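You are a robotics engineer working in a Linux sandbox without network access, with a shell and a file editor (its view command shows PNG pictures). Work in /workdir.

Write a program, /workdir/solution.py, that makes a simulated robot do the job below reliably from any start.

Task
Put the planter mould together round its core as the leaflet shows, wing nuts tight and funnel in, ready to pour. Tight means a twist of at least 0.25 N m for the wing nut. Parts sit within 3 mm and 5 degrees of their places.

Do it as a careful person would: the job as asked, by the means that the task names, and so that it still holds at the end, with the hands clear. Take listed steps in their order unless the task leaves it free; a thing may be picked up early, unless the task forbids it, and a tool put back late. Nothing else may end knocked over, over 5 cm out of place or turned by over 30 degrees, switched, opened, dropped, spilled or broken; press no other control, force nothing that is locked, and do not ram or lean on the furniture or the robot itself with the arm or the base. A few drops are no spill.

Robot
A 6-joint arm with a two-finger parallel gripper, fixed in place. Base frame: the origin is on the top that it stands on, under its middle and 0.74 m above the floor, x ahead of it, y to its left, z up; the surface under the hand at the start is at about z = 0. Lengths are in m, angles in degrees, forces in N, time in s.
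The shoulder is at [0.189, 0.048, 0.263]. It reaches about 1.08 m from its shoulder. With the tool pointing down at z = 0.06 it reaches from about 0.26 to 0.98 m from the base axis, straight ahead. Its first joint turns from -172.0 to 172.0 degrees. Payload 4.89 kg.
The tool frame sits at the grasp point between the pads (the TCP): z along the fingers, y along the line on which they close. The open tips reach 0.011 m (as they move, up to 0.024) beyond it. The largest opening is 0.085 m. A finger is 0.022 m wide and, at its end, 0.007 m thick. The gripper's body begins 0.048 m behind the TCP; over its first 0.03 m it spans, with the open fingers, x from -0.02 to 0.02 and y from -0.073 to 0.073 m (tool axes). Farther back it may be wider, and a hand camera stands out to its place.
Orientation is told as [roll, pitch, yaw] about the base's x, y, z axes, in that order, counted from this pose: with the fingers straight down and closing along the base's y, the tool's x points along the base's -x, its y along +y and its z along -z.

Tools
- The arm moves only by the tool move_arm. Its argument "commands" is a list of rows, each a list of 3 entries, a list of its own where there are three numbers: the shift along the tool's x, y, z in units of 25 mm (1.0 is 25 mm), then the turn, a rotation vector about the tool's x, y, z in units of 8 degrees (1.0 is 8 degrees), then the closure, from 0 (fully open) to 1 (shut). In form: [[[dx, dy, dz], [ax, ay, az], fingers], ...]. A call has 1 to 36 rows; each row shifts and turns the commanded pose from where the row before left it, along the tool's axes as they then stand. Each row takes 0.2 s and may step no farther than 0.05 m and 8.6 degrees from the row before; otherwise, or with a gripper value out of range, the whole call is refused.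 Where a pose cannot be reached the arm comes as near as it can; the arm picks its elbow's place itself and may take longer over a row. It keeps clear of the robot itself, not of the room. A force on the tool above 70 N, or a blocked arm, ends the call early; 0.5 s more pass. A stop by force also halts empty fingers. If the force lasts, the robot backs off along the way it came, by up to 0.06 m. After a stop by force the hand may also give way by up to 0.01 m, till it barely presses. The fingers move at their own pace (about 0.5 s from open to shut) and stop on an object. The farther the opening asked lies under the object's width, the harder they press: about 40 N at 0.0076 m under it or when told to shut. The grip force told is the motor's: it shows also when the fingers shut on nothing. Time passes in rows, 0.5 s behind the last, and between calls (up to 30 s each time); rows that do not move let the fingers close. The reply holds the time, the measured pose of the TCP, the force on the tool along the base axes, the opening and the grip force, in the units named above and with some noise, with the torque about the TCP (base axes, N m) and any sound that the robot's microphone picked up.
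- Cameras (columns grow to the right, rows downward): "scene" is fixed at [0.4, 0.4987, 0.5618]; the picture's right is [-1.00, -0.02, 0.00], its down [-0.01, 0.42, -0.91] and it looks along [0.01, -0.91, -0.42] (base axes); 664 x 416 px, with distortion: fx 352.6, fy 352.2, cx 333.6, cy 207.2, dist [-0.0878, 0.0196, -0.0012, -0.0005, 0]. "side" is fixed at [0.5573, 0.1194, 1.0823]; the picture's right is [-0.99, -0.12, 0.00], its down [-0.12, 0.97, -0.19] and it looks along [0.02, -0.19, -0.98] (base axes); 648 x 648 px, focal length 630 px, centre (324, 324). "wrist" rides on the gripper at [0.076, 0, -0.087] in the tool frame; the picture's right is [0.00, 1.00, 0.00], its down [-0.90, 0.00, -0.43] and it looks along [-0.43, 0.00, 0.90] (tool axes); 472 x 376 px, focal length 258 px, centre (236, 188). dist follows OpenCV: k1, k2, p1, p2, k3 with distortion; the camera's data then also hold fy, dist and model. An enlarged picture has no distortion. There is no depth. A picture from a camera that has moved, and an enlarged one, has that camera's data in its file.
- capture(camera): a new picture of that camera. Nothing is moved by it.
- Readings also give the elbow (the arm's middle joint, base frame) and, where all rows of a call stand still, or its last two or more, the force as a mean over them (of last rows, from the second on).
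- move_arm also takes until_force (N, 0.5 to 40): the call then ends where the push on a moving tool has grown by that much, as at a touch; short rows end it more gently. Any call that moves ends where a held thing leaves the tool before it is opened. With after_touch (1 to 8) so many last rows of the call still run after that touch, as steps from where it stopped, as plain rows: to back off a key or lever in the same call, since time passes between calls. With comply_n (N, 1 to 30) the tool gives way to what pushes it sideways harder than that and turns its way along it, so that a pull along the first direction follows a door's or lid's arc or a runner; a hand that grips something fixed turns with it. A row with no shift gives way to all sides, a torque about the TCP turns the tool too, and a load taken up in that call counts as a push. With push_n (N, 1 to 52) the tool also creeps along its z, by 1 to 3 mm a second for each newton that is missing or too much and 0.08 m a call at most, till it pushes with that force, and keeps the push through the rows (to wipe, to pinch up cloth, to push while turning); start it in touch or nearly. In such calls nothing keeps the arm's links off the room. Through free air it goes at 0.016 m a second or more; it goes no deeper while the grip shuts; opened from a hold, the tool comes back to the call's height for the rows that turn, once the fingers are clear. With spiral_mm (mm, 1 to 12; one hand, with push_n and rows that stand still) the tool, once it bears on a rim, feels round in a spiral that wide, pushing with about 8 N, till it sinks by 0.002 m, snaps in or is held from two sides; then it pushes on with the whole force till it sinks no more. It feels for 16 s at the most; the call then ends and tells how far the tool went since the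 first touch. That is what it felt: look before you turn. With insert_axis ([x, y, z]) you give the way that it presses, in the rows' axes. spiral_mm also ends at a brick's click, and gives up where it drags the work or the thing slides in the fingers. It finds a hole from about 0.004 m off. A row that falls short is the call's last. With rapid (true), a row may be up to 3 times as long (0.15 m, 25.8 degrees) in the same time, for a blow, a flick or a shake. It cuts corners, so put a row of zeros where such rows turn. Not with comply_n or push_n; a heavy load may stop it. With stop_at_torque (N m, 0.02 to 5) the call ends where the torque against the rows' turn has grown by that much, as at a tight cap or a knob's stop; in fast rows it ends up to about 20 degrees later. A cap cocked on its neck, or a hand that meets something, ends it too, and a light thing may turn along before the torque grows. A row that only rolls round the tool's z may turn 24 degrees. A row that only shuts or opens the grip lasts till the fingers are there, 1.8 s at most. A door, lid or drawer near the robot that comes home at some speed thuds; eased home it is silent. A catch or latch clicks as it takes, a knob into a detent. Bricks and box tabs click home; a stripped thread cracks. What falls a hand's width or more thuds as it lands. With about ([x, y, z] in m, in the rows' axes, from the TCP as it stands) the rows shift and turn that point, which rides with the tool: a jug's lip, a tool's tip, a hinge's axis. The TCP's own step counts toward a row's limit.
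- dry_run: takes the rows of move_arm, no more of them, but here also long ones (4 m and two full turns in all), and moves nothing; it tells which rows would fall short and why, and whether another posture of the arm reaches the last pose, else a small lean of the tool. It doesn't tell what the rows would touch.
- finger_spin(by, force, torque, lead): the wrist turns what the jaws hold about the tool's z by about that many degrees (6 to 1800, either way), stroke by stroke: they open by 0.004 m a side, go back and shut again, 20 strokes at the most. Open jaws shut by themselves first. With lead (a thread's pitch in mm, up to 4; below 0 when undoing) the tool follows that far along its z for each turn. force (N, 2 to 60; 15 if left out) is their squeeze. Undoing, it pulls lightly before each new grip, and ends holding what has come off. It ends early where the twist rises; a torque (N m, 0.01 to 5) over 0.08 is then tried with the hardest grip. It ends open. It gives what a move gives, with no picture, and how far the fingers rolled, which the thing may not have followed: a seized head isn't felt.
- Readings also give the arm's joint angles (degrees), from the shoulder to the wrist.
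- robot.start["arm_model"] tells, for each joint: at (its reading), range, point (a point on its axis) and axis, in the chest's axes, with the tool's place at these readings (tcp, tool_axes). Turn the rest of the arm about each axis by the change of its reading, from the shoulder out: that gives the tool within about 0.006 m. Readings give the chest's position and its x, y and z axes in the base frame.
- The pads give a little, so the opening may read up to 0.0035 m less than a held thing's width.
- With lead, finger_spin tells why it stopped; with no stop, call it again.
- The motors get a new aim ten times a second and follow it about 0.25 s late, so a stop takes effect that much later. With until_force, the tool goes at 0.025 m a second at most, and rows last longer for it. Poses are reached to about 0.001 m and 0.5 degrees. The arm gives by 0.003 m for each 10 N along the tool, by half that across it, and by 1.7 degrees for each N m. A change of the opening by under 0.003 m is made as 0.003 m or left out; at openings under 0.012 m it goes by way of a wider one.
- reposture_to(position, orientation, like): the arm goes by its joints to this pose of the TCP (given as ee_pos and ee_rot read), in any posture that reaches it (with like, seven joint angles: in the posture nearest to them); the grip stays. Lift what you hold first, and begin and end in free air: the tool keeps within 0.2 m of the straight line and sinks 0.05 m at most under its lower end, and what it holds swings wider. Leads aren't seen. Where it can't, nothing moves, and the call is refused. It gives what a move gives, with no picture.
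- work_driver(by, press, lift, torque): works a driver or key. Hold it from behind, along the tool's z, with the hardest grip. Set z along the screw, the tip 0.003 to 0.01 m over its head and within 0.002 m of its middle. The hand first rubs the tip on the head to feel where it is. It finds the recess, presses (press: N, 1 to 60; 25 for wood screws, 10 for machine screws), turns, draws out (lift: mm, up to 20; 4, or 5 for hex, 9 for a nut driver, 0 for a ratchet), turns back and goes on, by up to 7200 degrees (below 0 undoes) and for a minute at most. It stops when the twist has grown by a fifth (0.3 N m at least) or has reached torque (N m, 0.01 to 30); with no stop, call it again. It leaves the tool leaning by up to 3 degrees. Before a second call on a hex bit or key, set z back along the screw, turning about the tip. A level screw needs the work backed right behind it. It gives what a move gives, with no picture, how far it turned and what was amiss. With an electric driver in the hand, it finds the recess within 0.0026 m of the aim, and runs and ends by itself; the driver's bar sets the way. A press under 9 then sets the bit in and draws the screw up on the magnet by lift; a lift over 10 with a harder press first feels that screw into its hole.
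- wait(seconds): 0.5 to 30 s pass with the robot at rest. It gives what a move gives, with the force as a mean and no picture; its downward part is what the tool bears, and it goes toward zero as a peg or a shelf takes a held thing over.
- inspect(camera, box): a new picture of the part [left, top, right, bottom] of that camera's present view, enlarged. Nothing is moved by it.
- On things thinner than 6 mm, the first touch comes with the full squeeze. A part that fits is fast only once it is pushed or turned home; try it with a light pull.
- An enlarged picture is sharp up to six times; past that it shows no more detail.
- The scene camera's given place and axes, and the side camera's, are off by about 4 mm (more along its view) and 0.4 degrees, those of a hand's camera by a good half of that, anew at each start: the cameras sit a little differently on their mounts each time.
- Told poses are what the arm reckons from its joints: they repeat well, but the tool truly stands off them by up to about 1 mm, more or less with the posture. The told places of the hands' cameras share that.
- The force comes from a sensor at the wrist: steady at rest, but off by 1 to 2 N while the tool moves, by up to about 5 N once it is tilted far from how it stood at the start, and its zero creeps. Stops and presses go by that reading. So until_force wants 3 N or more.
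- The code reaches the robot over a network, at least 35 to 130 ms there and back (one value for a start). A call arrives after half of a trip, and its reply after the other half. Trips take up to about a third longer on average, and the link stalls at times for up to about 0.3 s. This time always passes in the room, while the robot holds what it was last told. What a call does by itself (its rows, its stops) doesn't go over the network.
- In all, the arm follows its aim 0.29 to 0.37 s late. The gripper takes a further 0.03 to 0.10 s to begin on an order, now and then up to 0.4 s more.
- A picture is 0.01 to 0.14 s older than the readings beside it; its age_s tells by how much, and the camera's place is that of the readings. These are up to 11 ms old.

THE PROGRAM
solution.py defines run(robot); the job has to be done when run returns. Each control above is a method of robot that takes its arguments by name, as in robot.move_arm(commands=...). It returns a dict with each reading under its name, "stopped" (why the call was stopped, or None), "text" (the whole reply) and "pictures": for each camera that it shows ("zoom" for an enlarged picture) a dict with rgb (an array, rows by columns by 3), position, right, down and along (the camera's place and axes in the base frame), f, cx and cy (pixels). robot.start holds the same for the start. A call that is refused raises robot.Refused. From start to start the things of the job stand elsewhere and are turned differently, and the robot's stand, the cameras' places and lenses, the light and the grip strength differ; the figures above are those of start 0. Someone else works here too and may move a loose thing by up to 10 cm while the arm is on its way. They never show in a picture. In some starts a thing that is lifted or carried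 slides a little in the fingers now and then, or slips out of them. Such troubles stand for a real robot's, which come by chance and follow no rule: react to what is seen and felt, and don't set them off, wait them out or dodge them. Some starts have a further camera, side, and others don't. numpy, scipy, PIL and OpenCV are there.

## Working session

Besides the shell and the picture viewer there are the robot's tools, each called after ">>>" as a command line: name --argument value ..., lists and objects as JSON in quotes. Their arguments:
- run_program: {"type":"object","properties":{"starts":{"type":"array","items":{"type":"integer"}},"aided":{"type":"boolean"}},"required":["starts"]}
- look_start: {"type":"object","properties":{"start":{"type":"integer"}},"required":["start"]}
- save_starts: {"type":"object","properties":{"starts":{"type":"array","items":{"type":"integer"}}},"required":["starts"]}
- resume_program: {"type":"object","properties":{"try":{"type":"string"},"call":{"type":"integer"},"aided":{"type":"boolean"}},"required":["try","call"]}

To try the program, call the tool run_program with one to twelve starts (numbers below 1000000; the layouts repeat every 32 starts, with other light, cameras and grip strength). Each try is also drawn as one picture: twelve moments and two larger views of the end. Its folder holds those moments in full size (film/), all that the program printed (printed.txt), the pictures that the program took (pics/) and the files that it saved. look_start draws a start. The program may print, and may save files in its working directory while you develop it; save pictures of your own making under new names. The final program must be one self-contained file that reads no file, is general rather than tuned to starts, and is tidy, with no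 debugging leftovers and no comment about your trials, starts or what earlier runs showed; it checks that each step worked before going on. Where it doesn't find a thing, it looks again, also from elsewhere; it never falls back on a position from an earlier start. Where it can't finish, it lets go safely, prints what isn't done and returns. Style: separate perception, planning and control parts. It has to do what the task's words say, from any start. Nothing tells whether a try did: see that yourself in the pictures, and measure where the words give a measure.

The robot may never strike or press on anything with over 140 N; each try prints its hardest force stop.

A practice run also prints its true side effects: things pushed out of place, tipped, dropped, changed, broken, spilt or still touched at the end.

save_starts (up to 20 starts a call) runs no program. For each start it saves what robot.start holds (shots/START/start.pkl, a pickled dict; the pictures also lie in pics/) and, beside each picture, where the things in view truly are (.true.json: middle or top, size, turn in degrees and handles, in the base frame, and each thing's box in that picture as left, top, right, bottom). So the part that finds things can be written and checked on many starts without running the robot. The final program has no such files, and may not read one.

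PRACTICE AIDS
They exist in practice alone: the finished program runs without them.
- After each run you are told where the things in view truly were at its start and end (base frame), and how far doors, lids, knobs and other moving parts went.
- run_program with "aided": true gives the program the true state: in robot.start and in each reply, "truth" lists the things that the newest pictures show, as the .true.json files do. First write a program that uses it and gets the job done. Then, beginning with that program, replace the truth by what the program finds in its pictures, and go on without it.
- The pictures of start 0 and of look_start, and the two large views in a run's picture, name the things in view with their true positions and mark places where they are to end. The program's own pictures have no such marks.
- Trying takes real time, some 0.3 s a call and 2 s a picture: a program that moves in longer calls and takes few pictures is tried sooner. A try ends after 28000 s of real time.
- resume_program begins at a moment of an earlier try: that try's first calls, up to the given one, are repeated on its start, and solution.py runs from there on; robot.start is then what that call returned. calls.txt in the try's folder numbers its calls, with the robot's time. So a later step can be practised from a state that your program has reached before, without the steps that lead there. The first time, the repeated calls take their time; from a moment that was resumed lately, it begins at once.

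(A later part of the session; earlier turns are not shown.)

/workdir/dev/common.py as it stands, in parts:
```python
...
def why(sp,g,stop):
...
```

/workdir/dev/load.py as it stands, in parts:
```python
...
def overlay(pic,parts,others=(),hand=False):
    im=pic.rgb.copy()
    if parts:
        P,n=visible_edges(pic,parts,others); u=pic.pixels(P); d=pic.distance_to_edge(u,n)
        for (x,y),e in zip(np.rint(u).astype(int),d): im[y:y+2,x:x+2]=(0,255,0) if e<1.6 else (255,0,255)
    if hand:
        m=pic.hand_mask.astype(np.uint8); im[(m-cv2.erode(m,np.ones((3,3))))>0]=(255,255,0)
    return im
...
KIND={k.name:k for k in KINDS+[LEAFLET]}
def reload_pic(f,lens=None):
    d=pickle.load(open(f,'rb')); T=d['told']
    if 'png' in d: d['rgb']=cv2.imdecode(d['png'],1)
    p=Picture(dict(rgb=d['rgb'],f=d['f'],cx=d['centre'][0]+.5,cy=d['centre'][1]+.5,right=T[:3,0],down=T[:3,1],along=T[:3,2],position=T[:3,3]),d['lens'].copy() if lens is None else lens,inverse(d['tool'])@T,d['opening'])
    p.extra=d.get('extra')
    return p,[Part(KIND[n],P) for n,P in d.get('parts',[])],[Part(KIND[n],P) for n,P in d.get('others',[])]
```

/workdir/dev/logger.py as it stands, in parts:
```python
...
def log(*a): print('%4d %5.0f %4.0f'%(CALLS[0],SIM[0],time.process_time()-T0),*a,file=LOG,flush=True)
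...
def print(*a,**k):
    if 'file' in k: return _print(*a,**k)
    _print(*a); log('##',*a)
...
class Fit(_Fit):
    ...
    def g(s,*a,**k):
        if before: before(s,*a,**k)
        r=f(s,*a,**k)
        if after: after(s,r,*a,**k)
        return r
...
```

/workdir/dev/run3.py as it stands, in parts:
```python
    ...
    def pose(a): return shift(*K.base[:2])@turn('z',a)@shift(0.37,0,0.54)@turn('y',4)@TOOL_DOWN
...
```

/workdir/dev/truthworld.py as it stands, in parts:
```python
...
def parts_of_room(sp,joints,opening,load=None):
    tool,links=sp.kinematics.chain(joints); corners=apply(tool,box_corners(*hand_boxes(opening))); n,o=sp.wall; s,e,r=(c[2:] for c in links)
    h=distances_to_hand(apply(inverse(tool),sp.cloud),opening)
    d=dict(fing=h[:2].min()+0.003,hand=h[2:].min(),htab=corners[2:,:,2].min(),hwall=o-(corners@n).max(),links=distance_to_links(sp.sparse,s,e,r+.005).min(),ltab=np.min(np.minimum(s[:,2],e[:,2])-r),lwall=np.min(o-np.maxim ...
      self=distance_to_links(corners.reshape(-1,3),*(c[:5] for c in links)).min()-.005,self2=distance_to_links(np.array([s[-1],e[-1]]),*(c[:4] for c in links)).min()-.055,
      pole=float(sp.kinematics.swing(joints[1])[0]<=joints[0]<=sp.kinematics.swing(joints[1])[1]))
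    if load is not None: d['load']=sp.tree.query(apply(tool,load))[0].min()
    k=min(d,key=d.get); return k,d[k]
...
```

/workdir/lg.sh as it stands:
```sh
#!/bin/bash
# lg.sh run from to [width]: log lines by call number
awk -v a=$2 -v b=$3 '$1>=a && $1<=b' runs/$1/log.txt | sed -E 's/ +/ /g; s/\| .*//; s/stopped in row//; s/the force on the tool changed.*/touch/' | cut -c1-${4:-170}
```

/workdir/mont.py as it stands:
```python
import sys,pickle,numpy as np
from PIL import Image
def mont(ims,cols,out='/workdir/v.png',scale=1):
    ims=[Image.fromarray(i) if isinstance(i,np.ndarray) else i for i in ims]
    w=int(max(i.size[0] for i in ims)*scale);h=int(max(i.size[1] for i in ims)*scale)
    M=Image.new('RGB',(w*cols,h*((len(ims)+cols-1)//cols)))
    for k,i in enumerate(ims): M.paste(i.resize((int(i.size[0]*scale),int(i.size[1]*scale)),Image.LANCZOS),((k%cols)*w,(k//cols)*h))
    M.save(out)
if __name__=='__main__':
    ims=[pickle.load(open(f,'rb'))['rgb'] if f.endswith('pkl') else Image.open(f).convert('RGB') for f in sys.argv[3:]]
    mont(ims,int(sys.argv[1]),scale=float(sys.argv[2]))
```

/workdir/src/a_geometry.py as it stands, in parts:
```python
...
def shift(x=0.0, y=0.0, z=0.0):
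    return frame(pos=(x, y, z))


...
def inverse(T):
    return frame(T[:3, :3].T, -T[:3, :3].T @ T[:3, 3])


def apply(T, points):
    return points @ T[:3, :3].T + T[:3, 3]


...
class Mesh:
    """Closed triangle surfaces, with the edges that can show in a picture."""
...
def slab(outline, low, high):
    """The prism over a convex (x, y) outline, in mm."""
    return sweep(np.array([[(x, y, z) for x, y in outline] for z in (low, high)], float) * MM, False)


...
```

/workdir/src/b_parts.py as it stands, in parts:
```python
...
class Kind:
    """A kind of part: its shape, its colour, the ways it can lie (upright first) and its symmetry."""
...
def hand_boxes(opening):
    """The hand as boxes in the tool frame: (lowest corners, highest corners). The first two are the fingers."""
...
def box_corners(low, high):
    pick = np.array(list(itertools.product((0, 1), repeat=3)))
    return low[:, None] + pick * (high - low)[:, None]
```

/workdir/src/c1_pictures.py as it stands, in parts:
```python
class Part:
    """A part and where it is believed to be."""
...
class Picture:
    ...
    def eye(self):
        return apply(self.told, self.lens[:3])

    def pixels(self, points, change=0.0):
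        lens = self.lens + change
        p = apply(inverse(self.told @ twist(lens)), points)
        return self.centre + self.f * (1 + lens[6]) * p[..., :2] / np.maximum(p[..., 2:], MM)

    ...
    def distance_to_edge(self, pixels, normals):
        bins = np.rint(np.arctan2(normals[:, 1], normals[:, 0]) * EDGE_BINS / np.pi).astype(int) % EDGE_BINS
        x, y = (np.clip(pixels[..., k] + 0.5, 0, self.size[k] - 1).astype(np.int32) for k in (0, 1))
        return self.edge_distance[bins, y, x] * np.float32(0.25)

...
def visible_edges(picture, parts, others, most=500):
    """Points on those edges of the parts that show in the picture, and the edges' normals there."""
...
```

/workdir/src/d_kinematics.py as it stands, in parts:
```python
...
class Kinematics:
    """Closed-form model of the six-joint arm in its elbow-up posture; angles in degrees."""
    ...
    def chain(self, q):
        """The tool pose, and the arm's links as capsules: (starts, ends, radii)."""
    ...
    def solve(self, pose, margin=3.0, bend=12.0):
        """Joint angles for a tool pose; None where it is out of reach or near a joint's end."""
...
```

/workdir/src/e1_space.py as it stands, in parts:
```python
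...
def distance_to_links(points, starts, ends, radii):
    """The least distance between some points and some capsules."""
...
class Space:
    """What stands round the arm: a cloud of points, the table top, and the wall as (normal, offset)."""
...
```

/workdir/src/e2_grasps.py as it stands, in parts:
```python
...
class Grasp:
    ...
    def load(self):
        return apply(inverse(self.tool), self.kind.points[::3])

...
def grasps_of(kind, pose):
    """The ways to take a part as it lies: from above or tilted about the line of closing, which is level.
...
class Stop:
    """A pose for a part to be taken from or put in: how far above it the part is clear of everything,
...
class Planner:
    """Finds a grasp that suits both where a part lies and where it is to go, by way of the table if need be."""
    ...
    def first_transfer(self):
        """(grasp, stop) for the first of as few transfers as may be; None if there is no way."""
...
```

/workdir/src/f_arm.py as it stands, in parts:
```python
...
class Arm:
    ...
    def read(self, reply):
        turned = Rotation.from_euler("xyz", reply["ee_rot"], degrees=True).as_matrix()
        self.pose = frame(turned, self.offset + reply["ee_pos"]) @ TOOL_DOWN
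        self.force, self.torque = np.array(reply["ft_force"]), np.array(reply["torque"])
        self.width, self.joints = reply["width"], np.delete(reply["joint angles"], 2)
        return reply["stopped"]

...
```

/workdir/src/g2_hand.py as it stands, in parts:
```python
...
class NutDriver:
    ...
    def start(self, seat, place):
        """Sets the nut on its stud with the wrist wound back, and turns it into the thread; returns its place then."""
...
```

```bash
cd /workdir && cat > ctx.sh <<'EOF'
#!/bin/bash
# ctx.sh run nth before [after] [width]: log lines before the nth '##'
n=$(grep -n "##" runs/$1/log.txt | sed -n "$2p" | cut -d: -f1)
sed -n "$((n-$3)),$((n+${4:-0}))p" runs/$1/log.txt | sed -E "s/^ *([0-9]+) +[0-9]+ +[0-9]+/\1/; s/ +/ /g; s/\| .*//; s/stopped in row//; s/the force on the tool changed.*/touch/; s/\{'stop_at_torque': 0.15\}/T/; s/\{'until_force': ([0-9]+)\}/U\1/; s/off //; s/Trying again: //" | cut -c1-${5:-130}
EOF
chmod +x ctx.sh; for a in "5 1 7 3" "6 1 6" "6 2 7" "9 1 6" "10 2 6" "10 3 8"; do set -- $a; echo "--- $1"; ./ctx.sh 019_start$1 $2 $3 $4; done
```

```text
--- 5
226 observed o105 eye [ 372. -564. 278.] foreign 537 
226 plan width 34 slant 0 tilt 0>0 final effort 41
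228 fit o106 pick clam 0.95 [ 0.4 -0.4 0.1 0. 0. -0. ]
229 mv 7 U8 z46.5 [ 0.4 0.7 0.3 0. -0.1 0.3] F [-0.2 0.7 0.1] Tz 0.01 w53.9 q6 22 
230 mv 6 U8 z25.8 [-0.1 0.8 -0.2 0. -0.2 0.1] F [-0.1 0.5 -0.2] Tz 0.03 w53.9 q6 22 
231 mv 1 z25.8 [-0. 0.8 -0.2 0. -0.2 0.1] F [-0.3 0.6 -0.1] Tz 0.02 w33.9 q6 22 
233 mv 5 z142.5 [-0.5 0.7 -0.6 0.2 -0.4 0.1] F [-0.2 0.3 -0.1] Tz 0.01 w0.0 q6 21 STOP  4: the held thing left the tool; the comma
233 ## stopped on the way:  4: the held thing left the tool; the commanded pose is now the measured one.
234 == ADVANCE clamp bar
235 see [ 363. -474. 7.] 0.28 True tilt 1
237 rec o107 0.81 clam@382,-494,7 y90 r0 like 0.96
--- 6
163 plan width 19 slant 0 tilt 0>0 final effort 4
165 fit o080 pick side 0.91 [-0.1 -0.2 -0.4 0. 0. 0. ]
166 mv 8 U8 z100.4 [-0.2 -0.3 0.6 -0.2 0.1 0.1] F [0.6 0. 0. ] Tz 0.02 w31.2 q6 -53 
167 mv 6 U8 z79.8 [ 0.5 0.2 0.7 -0.4 0.2 0.1] F [0.8 0.2 0. ] Tz 0.02 w31.2 q6 -53 
168 mv 1 z79.8 [ 0.3 0.2 0.7 -0.4 0.2 0.1] F [ 1. 0.3 -0.3] Tz 0.02 w0.0 q6 -53 
169 mv 1 z79.8 [ 0.3 0.2 0.7 -0.4 0.2 0.1] F [0.7 0.3 0.2] Tz 0.02 w30.8 q6 -53 
169 ## the fingers did not close on the side piece as planned.
--- 6
269 observed o120 eye [ 68. -574. 277.] foreign 298 
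269 plan width 42 slant 97 tilt 0>1 stage wing@-40,-640,8 y-90 r1 effort 1944
271 fit o121 pick wing 0.77/0.78 [-0.1 -0. 0.5 -0.2 0.4 0.1]
272 mv 7 U8 z43.7 [ 0.6 1.2 -0.9 0.4 -0.2 -0.4] F [ 0.8 -0.5 0.7] Tz 0.02 w56.8 q6 -29 
273 mv 5 U8 z25.6 [ 0.3 0.9 0.1 0.4 -0.3 -0.3] F [0.9 0.2 0.8] Tz 0.02 w56.8 q6 -30 
274 mv 1 z25.5 [ 0.2 0.9 -0. 0.1 -0.3 -0.3] F [ 1.2 0.4 -0.2] Tz 0.02 w42.0 q6 -30 
275 mv 4 z50.3 [ 0.3 1.3 0.2 0.1 -0.3 -0.3] F [ 1. -0.5 -0.5] Tz 0.01 w0.0 q6 -30 STOP  4: the held thing left the tool; the comma
275 ## the wing nut slipped out of the fingers.
--- 9
196 plan width 19 slant 0 tilt 0>0 final effort 4
198 fit o086 pick side 0.96 [ 0.5 0.4 -0.6 0. 0. -0.1]
199 mv 8 U8 z99.2 [ 0.7 -0.7 0.1 -0.1 -0.1 -0.2] F [ 0.4 -0.5 0.5] Tz 0.01 w31.2 q6 -93 
200 mv 6 U8 z79.0 [ 0.7 -0.3 -0.1 -0. -0.2 -0.3] F [ 0.2 -0.4 0.6] Tz -0.01 w31.2 q6 -93 
201 mv 1 z79.0 [ 0.7 -0.3 -0.1 -0. -0.2 -0.3] F [-0.2 -0.7 0.5] Tz 0.00 w0.0 q6 -93 
202 mv 1 z78.9 [ 0.7 -0.2 -0.2 -0. -0.2 -0.3] F [ 0. -0.3 0.7] Tz -0.01 w30.7 q6 -93 
202 ## the fingers did not close on the side piece as planned.
--- 10
410 plan width 42 slant 39 tilt 58>39 stage wing@640,-420,12 y150 r0 effort 110
412 fit o125 pick wing 0.78/0.78 [-0.3 -0.4 -0.2 1. 1.5 0.5]
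413 mv 9 U8 z33.4 [ 0.5 -0.1 -0.4 0.2 -0.1 -0.1] F [ 0.8 -0.1 -0.1] Tz -0.03 w56.4 q6 -139 
414 mv 5 U8 z28.2 [ 3.8 1.6 4.9 -0.1 -0.2 0.3] F [ 0.6 -1.5 -0.6] Tz -0.01 w56.4 q6 -141 
415 mv 1 z28.7 [0. 0. 0. 0. 0. 0.] F [ 0.3 -1. 1.2] Tz 0.04 w0.0 q6 -141 STOP  1: the held thing left the tool; the commande
416 mv 1 z30.7 [ 1.7 0.5 2. -0.3 -0.2 0.1] F [ 0.6 -1.3 -0.6] Tz 0.01 w56.0 q6 -141 
416 ## the fingers did not close on the wing nut as planned.
--- 10
526 mv 1 z147.4 [-5.2 -0.4 2.5 -0.3 1. -0.4] F [ 0.6 1.4 -0.7] Tz 0.01 w54.0 q6 90 
527 mv 1 z149.1 [-0.7 -0.2 1.6 -0.1 0.1 -0.4] F [ 0.5 1.5 -0.8] Tz 0.01 w54.0 q6 90 
529 mv 1 z148.7 [-1.9 1.6 1.2 0.4 0.3 -0.3] F [-2.7 5.6 0.5] Tz 0.01 w16.8 q6 -90 
530 mv 1 z148.7 [-1.8 1.6 2.7 0.3 0.4 -0.3] F [-6. 6.2 4.1] Tz 0.02 w16.8 q6 -90 
531 mv 16 T z148.2 [ 0.6 3.6 2.2 0.5 -0.3 -0.1] F [ 3.7 11.5 3.3] Tz 0.05 w16.8 q6 90 
532 mv 1 z148.1 [ 0.6 3.6 2.1 0.5 -0.3 -0.1] F [ 0.1 0.9 -0.8] Tz 0.01 w53.6 q6 90 
535 mv 1 z151.0 [-0.4 -1.6 3.1 -0. -0.1 -0. ] F [ 1.7 -4.4 0.3] Tz 0.01 w28.0 q6 -90 
536 mv 1 z150.9 [-0.4 -1.7 3. 0. -0. -0. ] F [ 0.7 1. -1.2] Tz 0.01 w53.6 q6 -90 
536 ## the wing nut is not on its stud.
```

```bash
cd /workdir && ./lg.sh 019_start10 383 420 140 | grep -v "TEXT\|rec " | sed -E "s/^ *([0-9]+) ([0-9]+) [0-9]+/\1 \2/"; sed -n '386,391p;411,417p' runs/019_start10/calls.txt | tr '\n' ';'; python3 - <<'EOF'
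exec(open('/workdir/dev/load.py').read())
d=pickle.load(open('runs/019_start10/stop389.pkl','rb')); K=Kinematics(start(10))
for p in d['poses'][-8:]: print((p[:3,3]*1e3).round(),K.solve(p,0,0).round(1))
print(d['joints'],len(d['poses']))
EOF
```

```text
383 627 mv 3 z149.6 off [-0.1 0.3 0.3 0.4 0.1 2.4] F [ 0.1 -1.2 1.2] Tz 0.47 w16.8 q6 56 
384 629 mv 3 z149.6 off [-0.1 0.3 0.3 0.3 0.2 2.2] F [-1.2 1.9 4.9] Tz 0.58 w16.8 q6 60 
385 630 mv 3 z149.6 off [-0.1 0.4 0.3 0.4 0.1 2.6] F [-1.3 2.9 4.6] Tz 0.65 w17.2 q6 63 
386 631 mv 1 z148.5 off [-0.2 0.4 -0.8 0.4 0.1 1.5] F [ 0. 0. -0.3] Tz 0.02 w54.0 q6 64 
388 633 fit o117 confirm wing 0.82/0.82 [ 0.9 0.6 -0.6 -0. 0.3 9.5]
388 633 == ADVANCE wing nut
389 638 mv 21 z193.7 off [0. 0. 0. 0. 0. 0.] F [-0.1 1. -0.5] Tz 0.02 w54.0 q6 65 STOP the arm fell short
389 638 ## Trying again: stopped on the way: the arm fell short.
390 640 == ADVANCE wing nut
391 641 see [ 856. -376. 8.] 0.28 True tilt 0
394 641 observed o120 eye [ 866. -309. 278.] foreign 427 
394 641 plan width 42 slant 97 tilt 0>1 stage wing@640,-420,8 y180 r1 effort 165
396 646 fit o121 pick wing 0.68/0.71 [-0.5 -0.3 -0.2 -0.5 -1. 0.4]
397 648 mv 9 {'until_force': 8} z43.4 off [-0.1 -1.1 -0.5 -0.3 0.1 0.1] F [-0.7 0. 0.5] Tz 0.03 w56.8 q6 85 
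398 650 mv 5 {'until_force': 8} z23.7 off [ 0.1 -1.3 -0.7 -0.4 -0.3 0.3] F [-0.6 0.4 0.2] Tz 0.02 w56.8 q6 85 
399 652 mv 1 z23.7 off [ 0.1 -1.3 -0.7 -0.4 -0.3 0.3] F [-0.2 0.1 0.3] Tz 0.03 w42.0 q6 85 
403 658 fit o122 held wing 0.69/0.68 [ 0.2 -0.1 0.1 -0.4 0.8 0.1]
405 662 mv 7 {'until_force': 5} z24.0 off [ 0.9 -0.1 0. -0. 0. -0.1] F [-0.7 0.3 0.4] Tz 0.02 w42.0 q6 43 STOP  7: touch
406 663 mv 1 z23.9 off [ 0.9 -0.1 -0.1 -0. 0. -0.1] F [-0.4 0.8 -0.2] Tz 0.02 w56.4 q6 43 
407 665 == ADVANCE wing nut
408 666 see [ 640. -421. 8.] 0.28 True tilt 0
410 666 observed o124 eye [ 627. -353. 277.] foreign 427 
410 666 plan width 42 slant 39 tilt 58>39 stage wing@640,-420,12 y150 r0 effort 110
412 676 fit o125 pick wing 0.78/0.78 [-0.3 -0.4 -0.2 1. 1.5 0.5]
413 678 mv 9 {'until_force': 8} z33.4 off [ 0.5 -0.1 -0.4 0.2 -0.1 -0.1] F [ 0.8 -0.1 -0.1] Tz -0.03 w56.4 q6 -139 
414 680 mv 5 {'until_force': 8} z28.2 off [ 3.8 1.6 4.9 -0.1 -0.2 0.3] F [ 0.6 -1.5 -0.6] Tz -0.01 w56.4 q6 -141 
415 681 mv 1 z28.7 off [0. 0. 0. 0. 0. 0.] F [ 0.3 -1. 1.2] Tz 0.04 w0.0 q6 -141 STOP  1: the held thing left the tool; the commande
416 683 mv 1 z30.7 off [ 1.7 0.5 2. -0.3 -0.2 0.1] F [ 0.6 -1.3 -0.6] Tz 0.01 w56.0 q6 -141 
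416 683 ## Trying again: the fingers did not close on the wing nut as planned.
417 684 == ADVANCE wing nut
418 688 see [ 638. -421. 7.] 0.28 True tilt 0
420 688 observed o127 eye [ 650. -489. 277.] foreign 427 
420 688 plan width 21 slant 96 tilt 6>10 stage wing@640,-420,8 y180 r1 effort 291
386 631.2 s move_arm;387 632.9 s move_arm;388 633.0 s inspect;389 638.3 s move_arm;390 640.1 s move_arm;391 641.4 s move_arm;411 675.5 s move_arm;412 675.6 s inspect;413 678.4 s move_arm;414 680.1 s move_arm;415 681.2 s move_arm;416 682.8 s move_arm;417 684.5 s move_arm;[ 718. -475.  225.] [-45.4  48.1  53.7 101.8  89.8  65.6]
[ 750. -460.  219.] [-43.   51.4  48.4  99.8  89.9  65.7]
[ 777. -445.  214.] [-41.   54.3  43.7  98.1  89.9  65.7]
[ 799. -431.  209.] [-39.3  56.8  39.8  96.6  89.9  65.7]
[ 817. -417.  204.] [-37.8  58.9  36.4  95.3  89.9  65.8]
[ 832. -405.  200.] [-36.5  60.7  33.5  94.2  90.   65.8]
[ 844. -394.  196.] [-35.5  62.2  31.1  93.3  90.   65.8]
[ 855. -383.  193.] [-34.5  63.6  28.8  92.5  90.   65.8]
[-33.8  62.2  31.4  93.4  89.7  65.2] 21
```

```bash
cd /workdir && cat > whyplan.py <<'EOF'
exec(open('dev/load.py').read())
from collections import Counter
def load_plan(f):
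    s=int(f.split('start')[1].split('/')[0]); d=pickle.load(open(f,'rb')); K=Kinematics(start(s%32))
    sp=Space(K,[d['cloud']],d['wall']); part=Part(KIND[d['kind']],d['pose'])
    return sp,part,[Stop(*g) for g in d['goals']],d['spots']
if __name__=='__main__':
  for f in sys.argv[1:]:
    sp,part,goals,spots=load_plan(f); t0=time.time(); pl=Planner(sp,part,goals,spots); r=pl.first_transfer()
    print(f,part.kind.name,(part.centre*1e3).round(),'up',part.pose[2,:3].round(2),'spots',np.round(spots,2).tolist(),'effort',pl.effort,'%.0fs'%(time.time()-t0),'shunned',len(pl.shunned),r and ('ok',r[0].pinch.width,r[0].slant,r[1].grasps is None))
    print('  pick',dict(Counter(why(sp,g,pl.start) for g in pl.start.grasps)))
    print('  goal',dict(Counter(why(sp,g,o) for g in grasps_of(part.kind,part.kind.rests[0]) for o in pl.goals if g.slant<=o.slant)))
EOF
ls runs/019_start*/plan*.pkl | awk -F/ '!s[$2]++' | xargs python3 whyplan.py; ls runs/019_start*/route*.pkl 2>/dev/null | awk -F/ '{print $2}' | uniq -c
```

```text
runs/019_start11/plan160.pkl wing nut [245. -37.   8.] up [-0.25  0.96 -0.11] spots [[0.14, -0.38], [0.02, -0.38], [-0.08, -0.4]] effort 3001 4s shunned 0 None
  pick {'table': 84, 'ok': 109, 'ik0': 526, 'ik2': 1, 'ik3': 1, 'self0': 7, 'links0': 4}
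  goal {'ok': 66, 'ik0': 6}
runs/019_start12/plan039.pkl core [ 167. -141.   31.] up [0. 0. 1.] spots [[0.46, 0.04], [-0.1, -0.38], [0.56, -0.06]] effort 1605 13s shunned 12 None
  pick {'ik0': 933, 'hand0': 119, 'links0': 65, 'fing0': 13, 'fing1': 12, 'self0': 8, 'table': 48, 'ok': 2}
  goal {'fits': 1816, 'hand0': 10584, 'ik0': 2640, 'links0': 1440, 'pole0': 912, 'self0': 240, 'pole3': 912, 'self3': 24, 'pole2': 192, 'pole1': 192, 'ok': 9848}
runs/019_start2/plan104.pkl side piece [ 461. -834.   33.] up [0. 0. 1.] spots [[-0.08, -0.38], [0.64, -0.16], [0.64, -0.04]] effort 3001 2s shunned 0 None
  pick {'ik0': 117, 'ok': 38, 'table': 2, 'ik1': 2, 'fits': 12, 'hand0': 3}
  goal {'ok': 2, 'hand0': 81, 'fing0': 62, 'links0': 6, 'ik0': 23}
runs/019_start4/plan120.pkl wing nut [  27. -698.    8.] up [ 0.03  0.99 -0.12] spots [[-0.06, -0.7], [-0.08, -0.42], [-0.08, -0.54]] effort 3001 6s shunned 0 None
  pick {'table': 84, 'ik3': 15, 'ok': 477, 'hand3': 3, 'links0': 36, 'pole3': 38, 'ik2': 5, 'self0': 8, 'ik0': 65, 'ltab0': 1}
  goal {'ok': 72}
runs/019_start5/plan163.pkl wing nut [ 121. -388.    8.] up [ 0.03  0.99 -0.12] spots [[0.02, -0.38], [0.02, -0.5], [-0.08, -0.4]] effort 3001 4s shunned 0 None
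  pick {'table': 84, 'hand0': 13, 'hand3': 19, 'ik3': 10, 'ok': 268, 'pole3': 10, 'ik2': 3, 'ik1': 2, 'ik0': 103, 'pole0': 132, 'pole1': 21, 'pole2': 6, 'self3': 2, 'self2': 1, 'links0': 49, 'hand2': 4, 'hand1': 5}
  goal {'ok': 66, 'ik0': 6}
     13 019_start12
      1 019_start4
      1 019_start6
```

```bash
cd /workdir && grep -n "observed\|plan \|ROUTE" runs/019_start12/log.txt | tail -12 | cut -c1-150; ls shots/12/pics/
```

```text
309: 136   368  228  NO ROUTE [ 179. -141.   61.] [ 131. -572.   93.] [np.float64(1.3), np.float64(8.0)]
310: 136   368  228  NO ROUTE [ 179. -141.   61.] [ 131. -572.   93.] [np.float64(1.3), np.float64(8.0)]
311: 136   368  229  NO ROUTE [ 179. -141.   61.] [ 131. -572.   93.] [np.float64(1.3), np.float64(8.0)]
312: 136   368  230  NO ROUTE [ 179. -141.   61.] [460.  29.  43.] [np.float64(1.3), np.float64(8.0)]
313: 136   368  232  NO ROUTE [ 179. -141.   61.] [460.  51.  43.] [np.float64(1.3), np.float64(8.0)]
314: 136   368  233  NO ROUTE [ 179. -141.   61.] [460.  29.  43.] [np.float64(1.3), np.float64(8.0)]
315: 136   368  234  NO ROUTE [ 179. -141.   61.] [460.  51.  43.] [np.float64(1.3), np.float64(8.0)]
316: 136   368  236  NO ROUTE [ 179. -141.   61.] [460.  29.  43.] [np.float64(1.3), np.float64(8.0)]
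317: 136   368  237  NO ROUTE [ 179. -141.   61.] [460.  51.  43.] [np.float64(1.3), np.float64(8.0)]
318: 136   368  238  NO ROUTE [ 179. -141.   61.] [460.  29.  43.] [np.float64(1.3), np.float64(8.0)]
319: 136   368  239  NO ROUTE [ 179. -141.   61.] [460.  51.  43.] [np.float64(1.3), np.float64(8.0)]
320: 136   368  239  plan NONE 2282
000_scene.json
000_scene.png
000_scene.true.json
000_side.json
000_side.png
000_side.true.json
000_wrist.json
000_wrist.png
000_wrist.true.json
```

```bash
cd /workdir && python3 mont.py 2 1.2 shots/12/pics/000_scene.png shots/12/pics/000_side.png $(ls runs/019_start12/o*_wide.jpg | tail -2)
```

```text
(no output)
```

View /workdir/v.png

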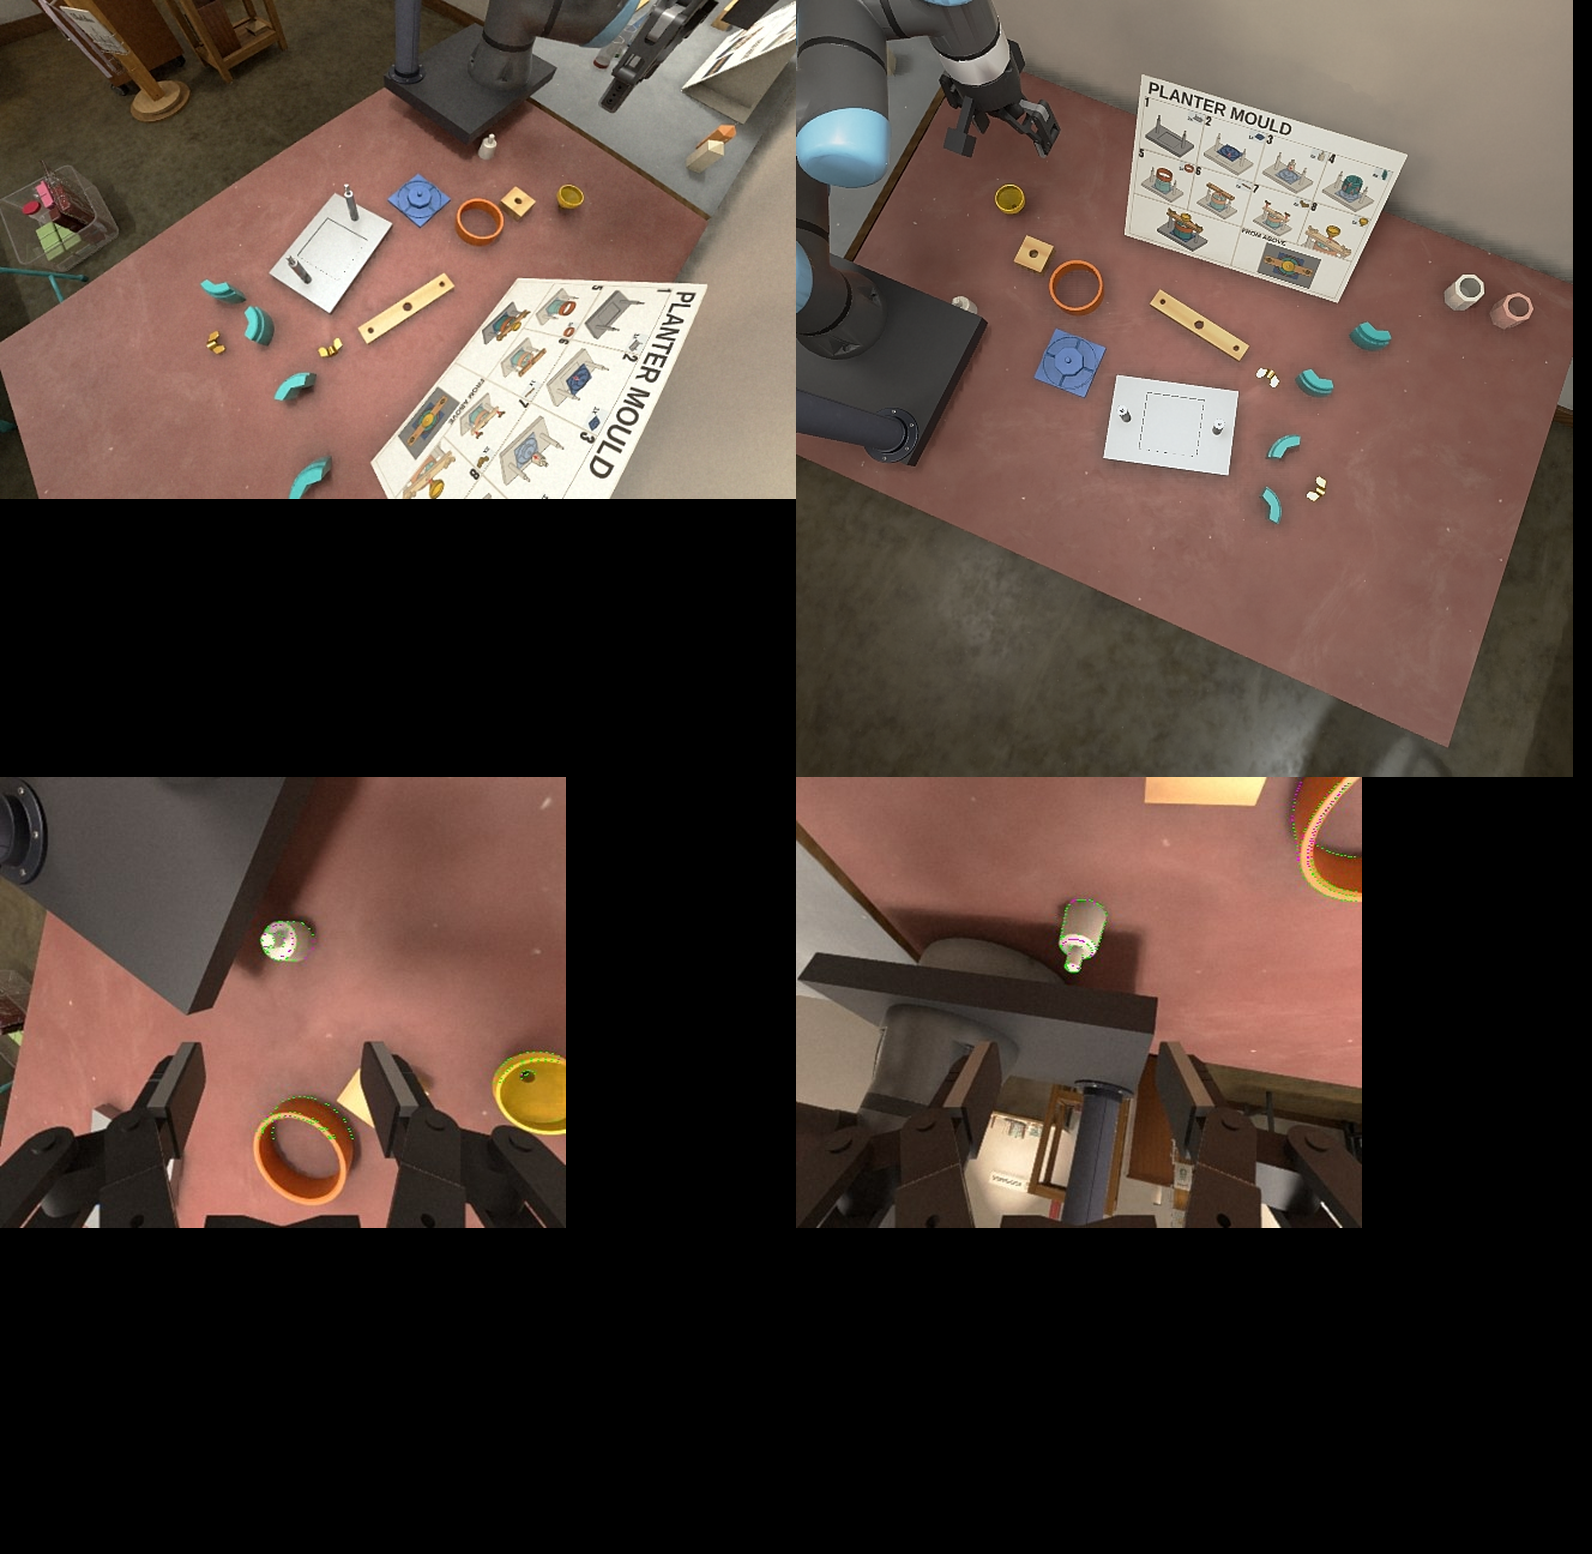

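```bash
cd /workdir && cat > t.py <<'EOF'
exec(open('dev/load.py').read())
from PIL import Image
box=Mesh([slab([(160,120),(-115,120),(-115,-215),(160,-215)],70,100)])
out=[]
for s in (12,4,11,2,9,5):
    best=None
    for f in sorted(glob.glob(f'runs/019_start{s}/o*_wide.pkl')):
        d=pickle.load(open(f,'rb')); T=d['told']; 
        pts=np.array([[.16,-.215,.1],[.16,-.1,.1],[.16,0,.1],[.05,-.215,.1]]); p=apply(inverse(T),pts); u=d['centre']+d['f']*p[:,:2]/np.maximum(p[:,2:],1e-3)
        sc=np.sum((p[:,2]>0)&(u[:,0]>0)&(u[:,0]<472)&(u[:,1]>0)&(u[:,1]<240))-np.linalg.norm(p[0])
        if best is None or sc>best[0]: best=(sc,f)
    pic,_,_=reload_pic(best[1]); im=pic.rgb.copy()
    for a,b in box.edges[box.crease]:
        P=np.linspace(box.vertices[a],box.vertices[b],60); ok=apply(inverse(pic.told),P)[:,2]>0.02
        for x,y in pic.pixels(P[ok]).round().astype(int): cv2.circle(im,(int(x),int(y)),1,(0,255,0),-1)
    Image.fromarray(im).save(f'/tmp/p{s}.png'); out.append(f'/tmp/p{s}.png'); print(s,best)
import os; os.system('python3 mont.py 3 1 '+' '.join(out))
EOF
python3 t.py
```

```text
12 (np.float64(3.8018721120084304), 'runs/019_start12/o078_wide.pkl')
4 (np.float64(2.7853309989774955), 'runs/019_start4/o052_wide.pkl')
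11 (np.float64(2.650896806087369), 'runs/019_start11/o195_wide.pkl')
2 (np.float64(1.52258544219934), 'runs/019_start2/o031_wide.pkl')
9 (np.float64(2.72360110347543), 'runs/019_start9/o254_wide.pkl')
5 (np.float64(2.604574747897912), 'runs/019_start5/o030_wide.pkl')
```

View /workdir/v.png

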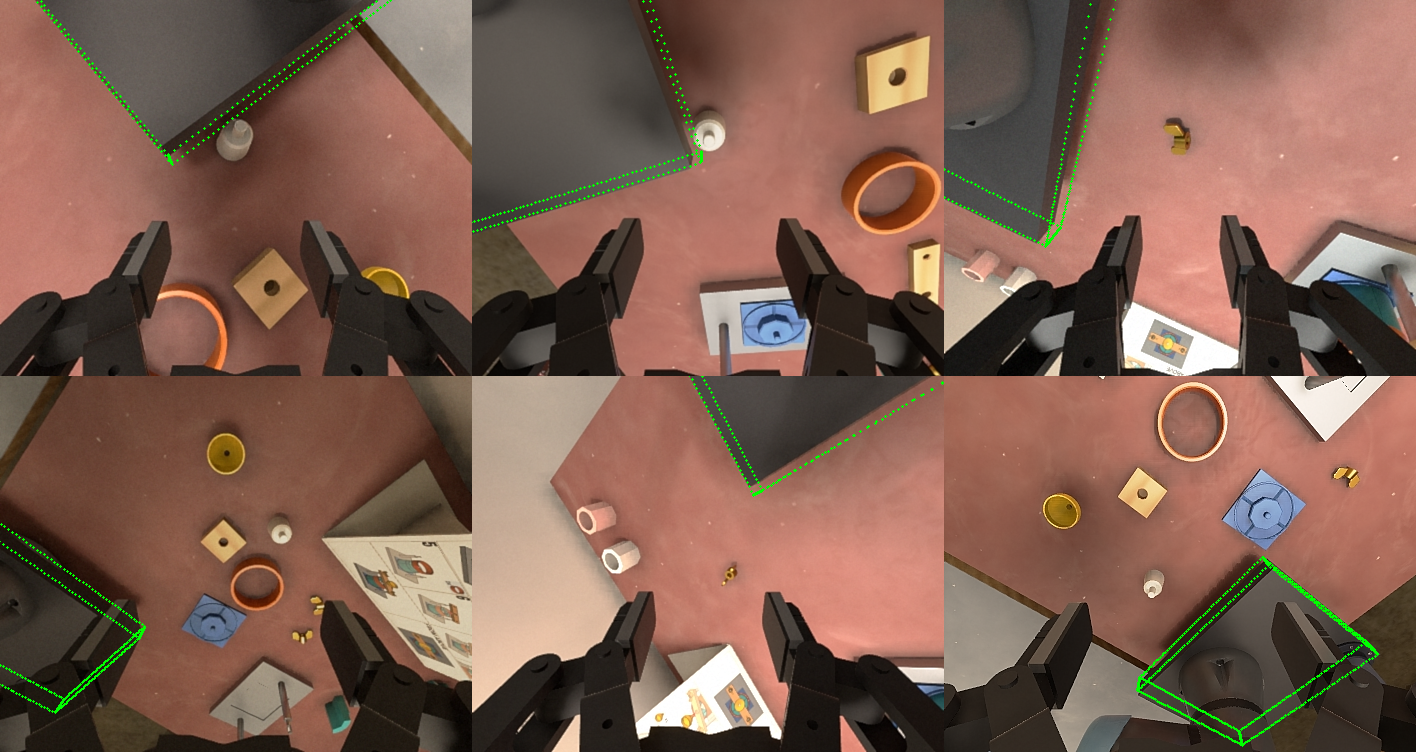

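```bash
cd /workdir && cat > t.py <<'EOF'
exec(open('dev/load.py').read())
from PIL import Image
from scipy.optimize import minimize
pics=[]
for s in (12,4,11,9,5,7,13):
    c=[]
    for f in sorted(glob.glob(f'runs/019_start{s}/o*_wide.pkl')):
        d=pickle.load(open(f,'rb')); T=d['told']
        if not d['lens'].any(): continue
        pts=np.array([[.15,-.215,.1],[.15,-.1,.1],[.15,0,.1],[.15,.11,.1],[.05,-.215,.1]]); p=apply(inverse(T),pts); u=d['centre']+d['f']*p[:,:2]/np.maximum(p[:,2:],1e-3)
        n=np.sum((p[:,2]>0)&(u[:,0]>0)&(u[:,0]<472)&(u[:,1]>0)&(u[:,1]<240))
        if n>=2: c.append(f)
    pics+=[reload_pic(f)[0] for f in c[::max(1,len(c)//5)][:5]]
print(len(pics))
def part(x):
    k=Kind.__new__(Kind); k.mesh=Mesh([slab([(x[0],x[2]),(-115,x[2]),(-115,x[1]),(x[0],x[1])],x[3],x[4])]); k.centre=np.zeros(3); k.radius=1; return Part(k,np.eye(4))
def cost(x,tol):
    q=part(x); c=[]
    for p in pics:
        P,n=visible_edges(p,[q],[],200); m=P[:,0]>0.0
        c.append(np.minimum(p.distance_to_edge(p.pixels(P[m]),n[m])/tol,1))
    return np.concatenate(c).mean()
x=np.array([150,-210,115,70,100.])
for tol,step in ((8,4),(4,2),(2,1),(2,.5)):
    for it in range(3):
        for k in range(5):
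            c=[cost(x+np.eye(5)[k]*d*step,tol) for d in (-2,-1,0,1,2)]; x[k]+=(np.argmin(c)-2)*step
    print(x,cost(x,tol))
ims=[]
for i,p in enumerate(pics[::max(1,len(pics)//6)][:6]): Image.fromarray(overlay(p,[part(x)])).save(f'/tmp/p{i}.png'); ims.append(f'/tmp/p{i}.png')
import os; os.system('python3 mont.py 3 0.9 '+' '.join(ims))
EOF
time python3 t.py
```

```text
32
[ 150. -214.  131.   66.  100.] 0.11759601
[ 150. -216.  131.   66.  100.] 0.1913817
[ 150. -215.  131.   67.  100.] 0.3298452
[ 151.  -215.5  130.    68.   101.5] 0.26201695
real	0m11.837s
user	0m11.717s
sys	0m0.364s
```

View /workdir/v.png

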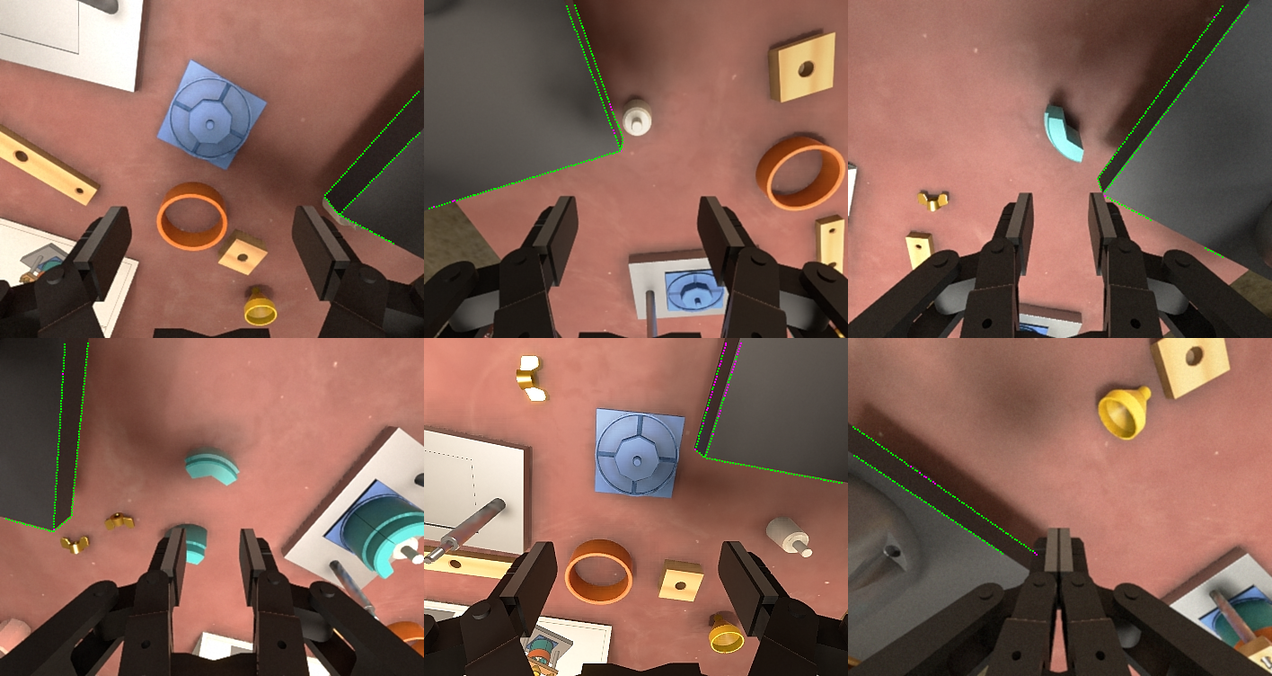

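```bash
cd /workdir && awk '$1>=285' runs/019_start11/log.txt | grep "plan \|mv 1 \|STOP\|rec .*wing" | sed -E "s/^ *([0-9]+) +[0-9]+ +[0-9]+/\1/; s/ +/ /g; s/off \[[^]]*\]//; s/Tz [-0-9.]+//; s/stopped in row//; s/like.*//" | awk '!(/mv 1 / && /w5[0-9]\./)' | cut -c1-110 | head -50
```

```text
285 mv 1 z166.9  F [ 0.4 -0.2 -0.4]  w33.9 q6 43 
286 mv 19 {'until_force': 8} z134.1  F [0.8 0.2 0. ]  w33.9 q6 43 STOP  19: the force on the tool changed by a
292 rec o127 0.68 wing@251,-6,7 y-17 r2 
293 plan width 21 slant 96 tilt 24>11 stage wing@140,-380,8 y-30 r1 effort 1619
296 mv 9 {'until_force': 8} z68.2  F [ 0.4 -0.2 0.3]  w38.9 q6 -14 STOP the arm fell short
300 rec o130 0.72 wing@251,-6,8 y-17 r1 
300 plan width 21 slant 96 tilt 24>24 stage wing@140,-380,8 y-30 r1 effort 1543
306 mv 1 z30.6  F [ 0.9 -0.8 8.2]  w13.2 q6 163 
307 mv 1 z30.5  F [ 0.9 -0.5 0.2]  w38.4 q6 163 
311 rec o133 0.75 wing@250,-12,8 y-18 r3 
314 plan width 21 slant 96 tilt 24>39 stage wing@140,-380,8 y-30 r1 effort 1397
319 mv 1 z29.7  F [-0.6 1.2 7.3]  w13.2 q6 -17 
320 mv 1 z29.7  F [ 0.5 -0.6 0.1]  w38.4 q6 -17 
324 rec o138 0.53 wing@254,-17,8 y-19 r2 
324 plan width 42 slant 83 tilt 28>16 stage wing@140,-380,8 y-30 r1 effort 1390
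329 mv 1 z29.2  F [ 1.4 -1.2 12.6]  w13.7 q6 2 
335 rec o142 0.77 wing@251,-20,8 y-52 r3 
336 plan width 21 slant 96 tilt 28>43 stage wing@140,-380,8 y-30 r1 effort 1454
341 mv 1 z29.5  F [0.4 0.7 5.8]  w13.2 q6 0 
342 mv 1 z29.5  F [ 0.3 -0.3 0.5]  w38.4 q6 0 
347 rec o146 0.77 wing@249,-23,8 y-52 r3 
347 plan width 21 slant 96 tilt 28>43 stage wing@140,-380,8 y-30 r1 effort 798
352 mv 1 z29.1  F [0. 0. 9.7]  w13.2 q6 -0 STOP  1: the force on the tool passed its limit at 
353 mv 1 z29.0  F [ 0.2 -0.1 0. ]  w38.4 q6 -0 
357 rec o149 0.78 wing@246,-28,8 y-53 r3 
358 plan width 21 slant 94 tilt 48>61 stage wing@140,-380,8 y-30 r1 effort 1157
363 mv 1 z27.4  F [ 1.5 -0.2 6.2]  w13.2 q6 -0 
364 mv 1 z27.3  F [ 0.6 -1.2 0.6]  w38.4 q6 -0 
368 rec o153 0.51 wing@247,-32,7 y-54 r2 
370 plan width 42 slant 109 tilt 24>16 stage wing@140,-380,8 y-30 r1 effort 942
376 mv 1 z26.7  F [ 0.7 -0.2 0. ]  w18.8 q6 163 
382 rec o157 0.70 wing@245,-37,8 y-50 r2 
385 plan NONE 3001
390 rec o162 0.78 wing@322,-376,8 y-62 r1 
390 plan width 42 slant 43 tilt 54>43 stage wing@320,-320,12 y-60 r0 effort 68
395 mv 1 z23.7  F [-0.5 0.6 0.5]  w42.0 q6 42 
401 mv 1 z35.6  F [ 0. -0.2 0.2]  w42.0 q6 111 
402 mv 1 z35.6  F [ 0.6 -0.1 -0.4]  w42.0 q6 111 
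403 mv 7 {'until_force': 5} z24.8  F [-0.1 -0.3 1.3]  w42.0 q6 111 STOP  7: the force on the tool changed by a
409 rec o167 0.60 wing@319,-321,11 y120 r0 
410 plan width 42 slant 0 tilt 0>0 final effort 12
416 mv 1 z28.2  F [ 0.4 -0.1 0.5]  w42.0 q6 -100 
422 mv 1 z170.1  F [-0.5 0.3 -0.3]  w42.0 q6 -161 
423 mv 1 z170.7  F [-0.2 -0.2 -0.2]  w42.0 q6 -160 
424 mv 1 z170.8  F [-0.1 0. -0.2]  w42.0 q6 -160 
425 mv 8 {'until_force': 8} z157.4  F [-0.5 0.5 1. ]  w42.0 q6 -161 STOP  8: the force on the tool changed by 
430 mv 1 z149.7  F [0. 0.1 0.3]  w18.8 q6 10 
431 mv 1 z149.7  F [-0.6 0.6 2.8]  w18.8 q6 10 
436 mv 1 z150.0  F [-1.2 1. 1. ]  w18.8 q6 -90 
437 mv 1 z150.0  F [-0.9 0.9 3. ]  w18.8 q6 -90 
```

```bash
cd /workdir && cat > t.py <<'EOF'
exec(open('dev/load.py').read())
pic,parts,others=reload_pic(glob.glob('runs/019_start10/o125*.pkl')[0]); K=Kinematics(start(10))
print([(p.kind.name,(p.centre*1e3).round()) for p in others])
for d in (0.035,0.048,0.055):
    T=pic.tool@shift(z=d); q=K.solve(T,0,0); _,(s,e,r)=K.chain(q); print(d,(T[:3,3]*1e3).round(),T[:3,2].round(2),q.round())
    sp=Space(K,[p.points for p in others],(np.array([1.,0,0]),9))
    print(' links',[round(1e3*distance_to_links(sp.cloud,s[i:i+1],e[i:i+1],r[i:i+1])) for i in range(8)],'low',(np.minimum(s[:,2],e[:,2])-r).round(3))
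    print(' ',parts_of_room(sp,q,0.056), (apply(T,box_corners(*hand_boxes(0.056)))[...,2].min(1)*1e3).round())
EOF
python3 t.py
```

```text
[('leaflet', array([670., -65., 132.])), ('funnel', array([385., 103.,  25.])), ('plate', array([ 355., -338.,   67.])), ('foot piece', array([ 355., -338.,   34.])), ('core', array([ 355., -338.,   69.])), ('side piece', array([ 353., -305.,   58.])), ('side piece', array([ 322., -339.,   58.])), ('side piece', array([ 357., -370.,   58.])), ('side piece', array([ 388., -336.,   58.])), ('collar', array([ 355., -338.,   90.])), ('clamp bar', array([ 355., -338.,  114.])), ('wing nut', array([ 301., -397.,  133.]))]
0.035 [ 638. -388.   33.] [ 0.01 -0.85 -0.53] [ -30.   62.   98.  199.  137. -139.]
 links [-61, 88, 98, 224, 13, 13, 27, 39] low [0.04 0.19 0.2  0.4  0.05 0.05 0.04 0.05]
  ('links', np.float64(0.012525859790544817)) [ 13.  13.  27.  27.  26.  26.  36.  36.  42.  46.  23. 117. 127.]
0.048 [ 638. -399.   27.] [ 0.01 -0.85 -0.53] [ -31.   63.   97.  199.  136. -140.]
 links [-61, 88, 98, 222, 8, 15, 28, 42] low [0.04 0.19 0.2  0.39 0.04 0.04 0.03 0.04]
  ('links', np.float64(0.008245738523371994)) [  7.   7.  20.  20.  19.  19.  29.  29.  35.  39.  17. 110. 120.]
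0.055 [ 638. -405.   23.] [ 0.01 -0.85 -0.53] [ -32.   63.   96.  200.  136. -140.]
 links [-61, 88, 98, 220, 5, 17, 28, 44] low [0.04 0.19 0.2  0.39 0.04 0.04 0.02 0.04]
  ('links', np.float64(0.006268440282469277)) [  3.   3.  16.  16.  15.  15.  25.  25.  31.  35.  13. 106. 116.]
```

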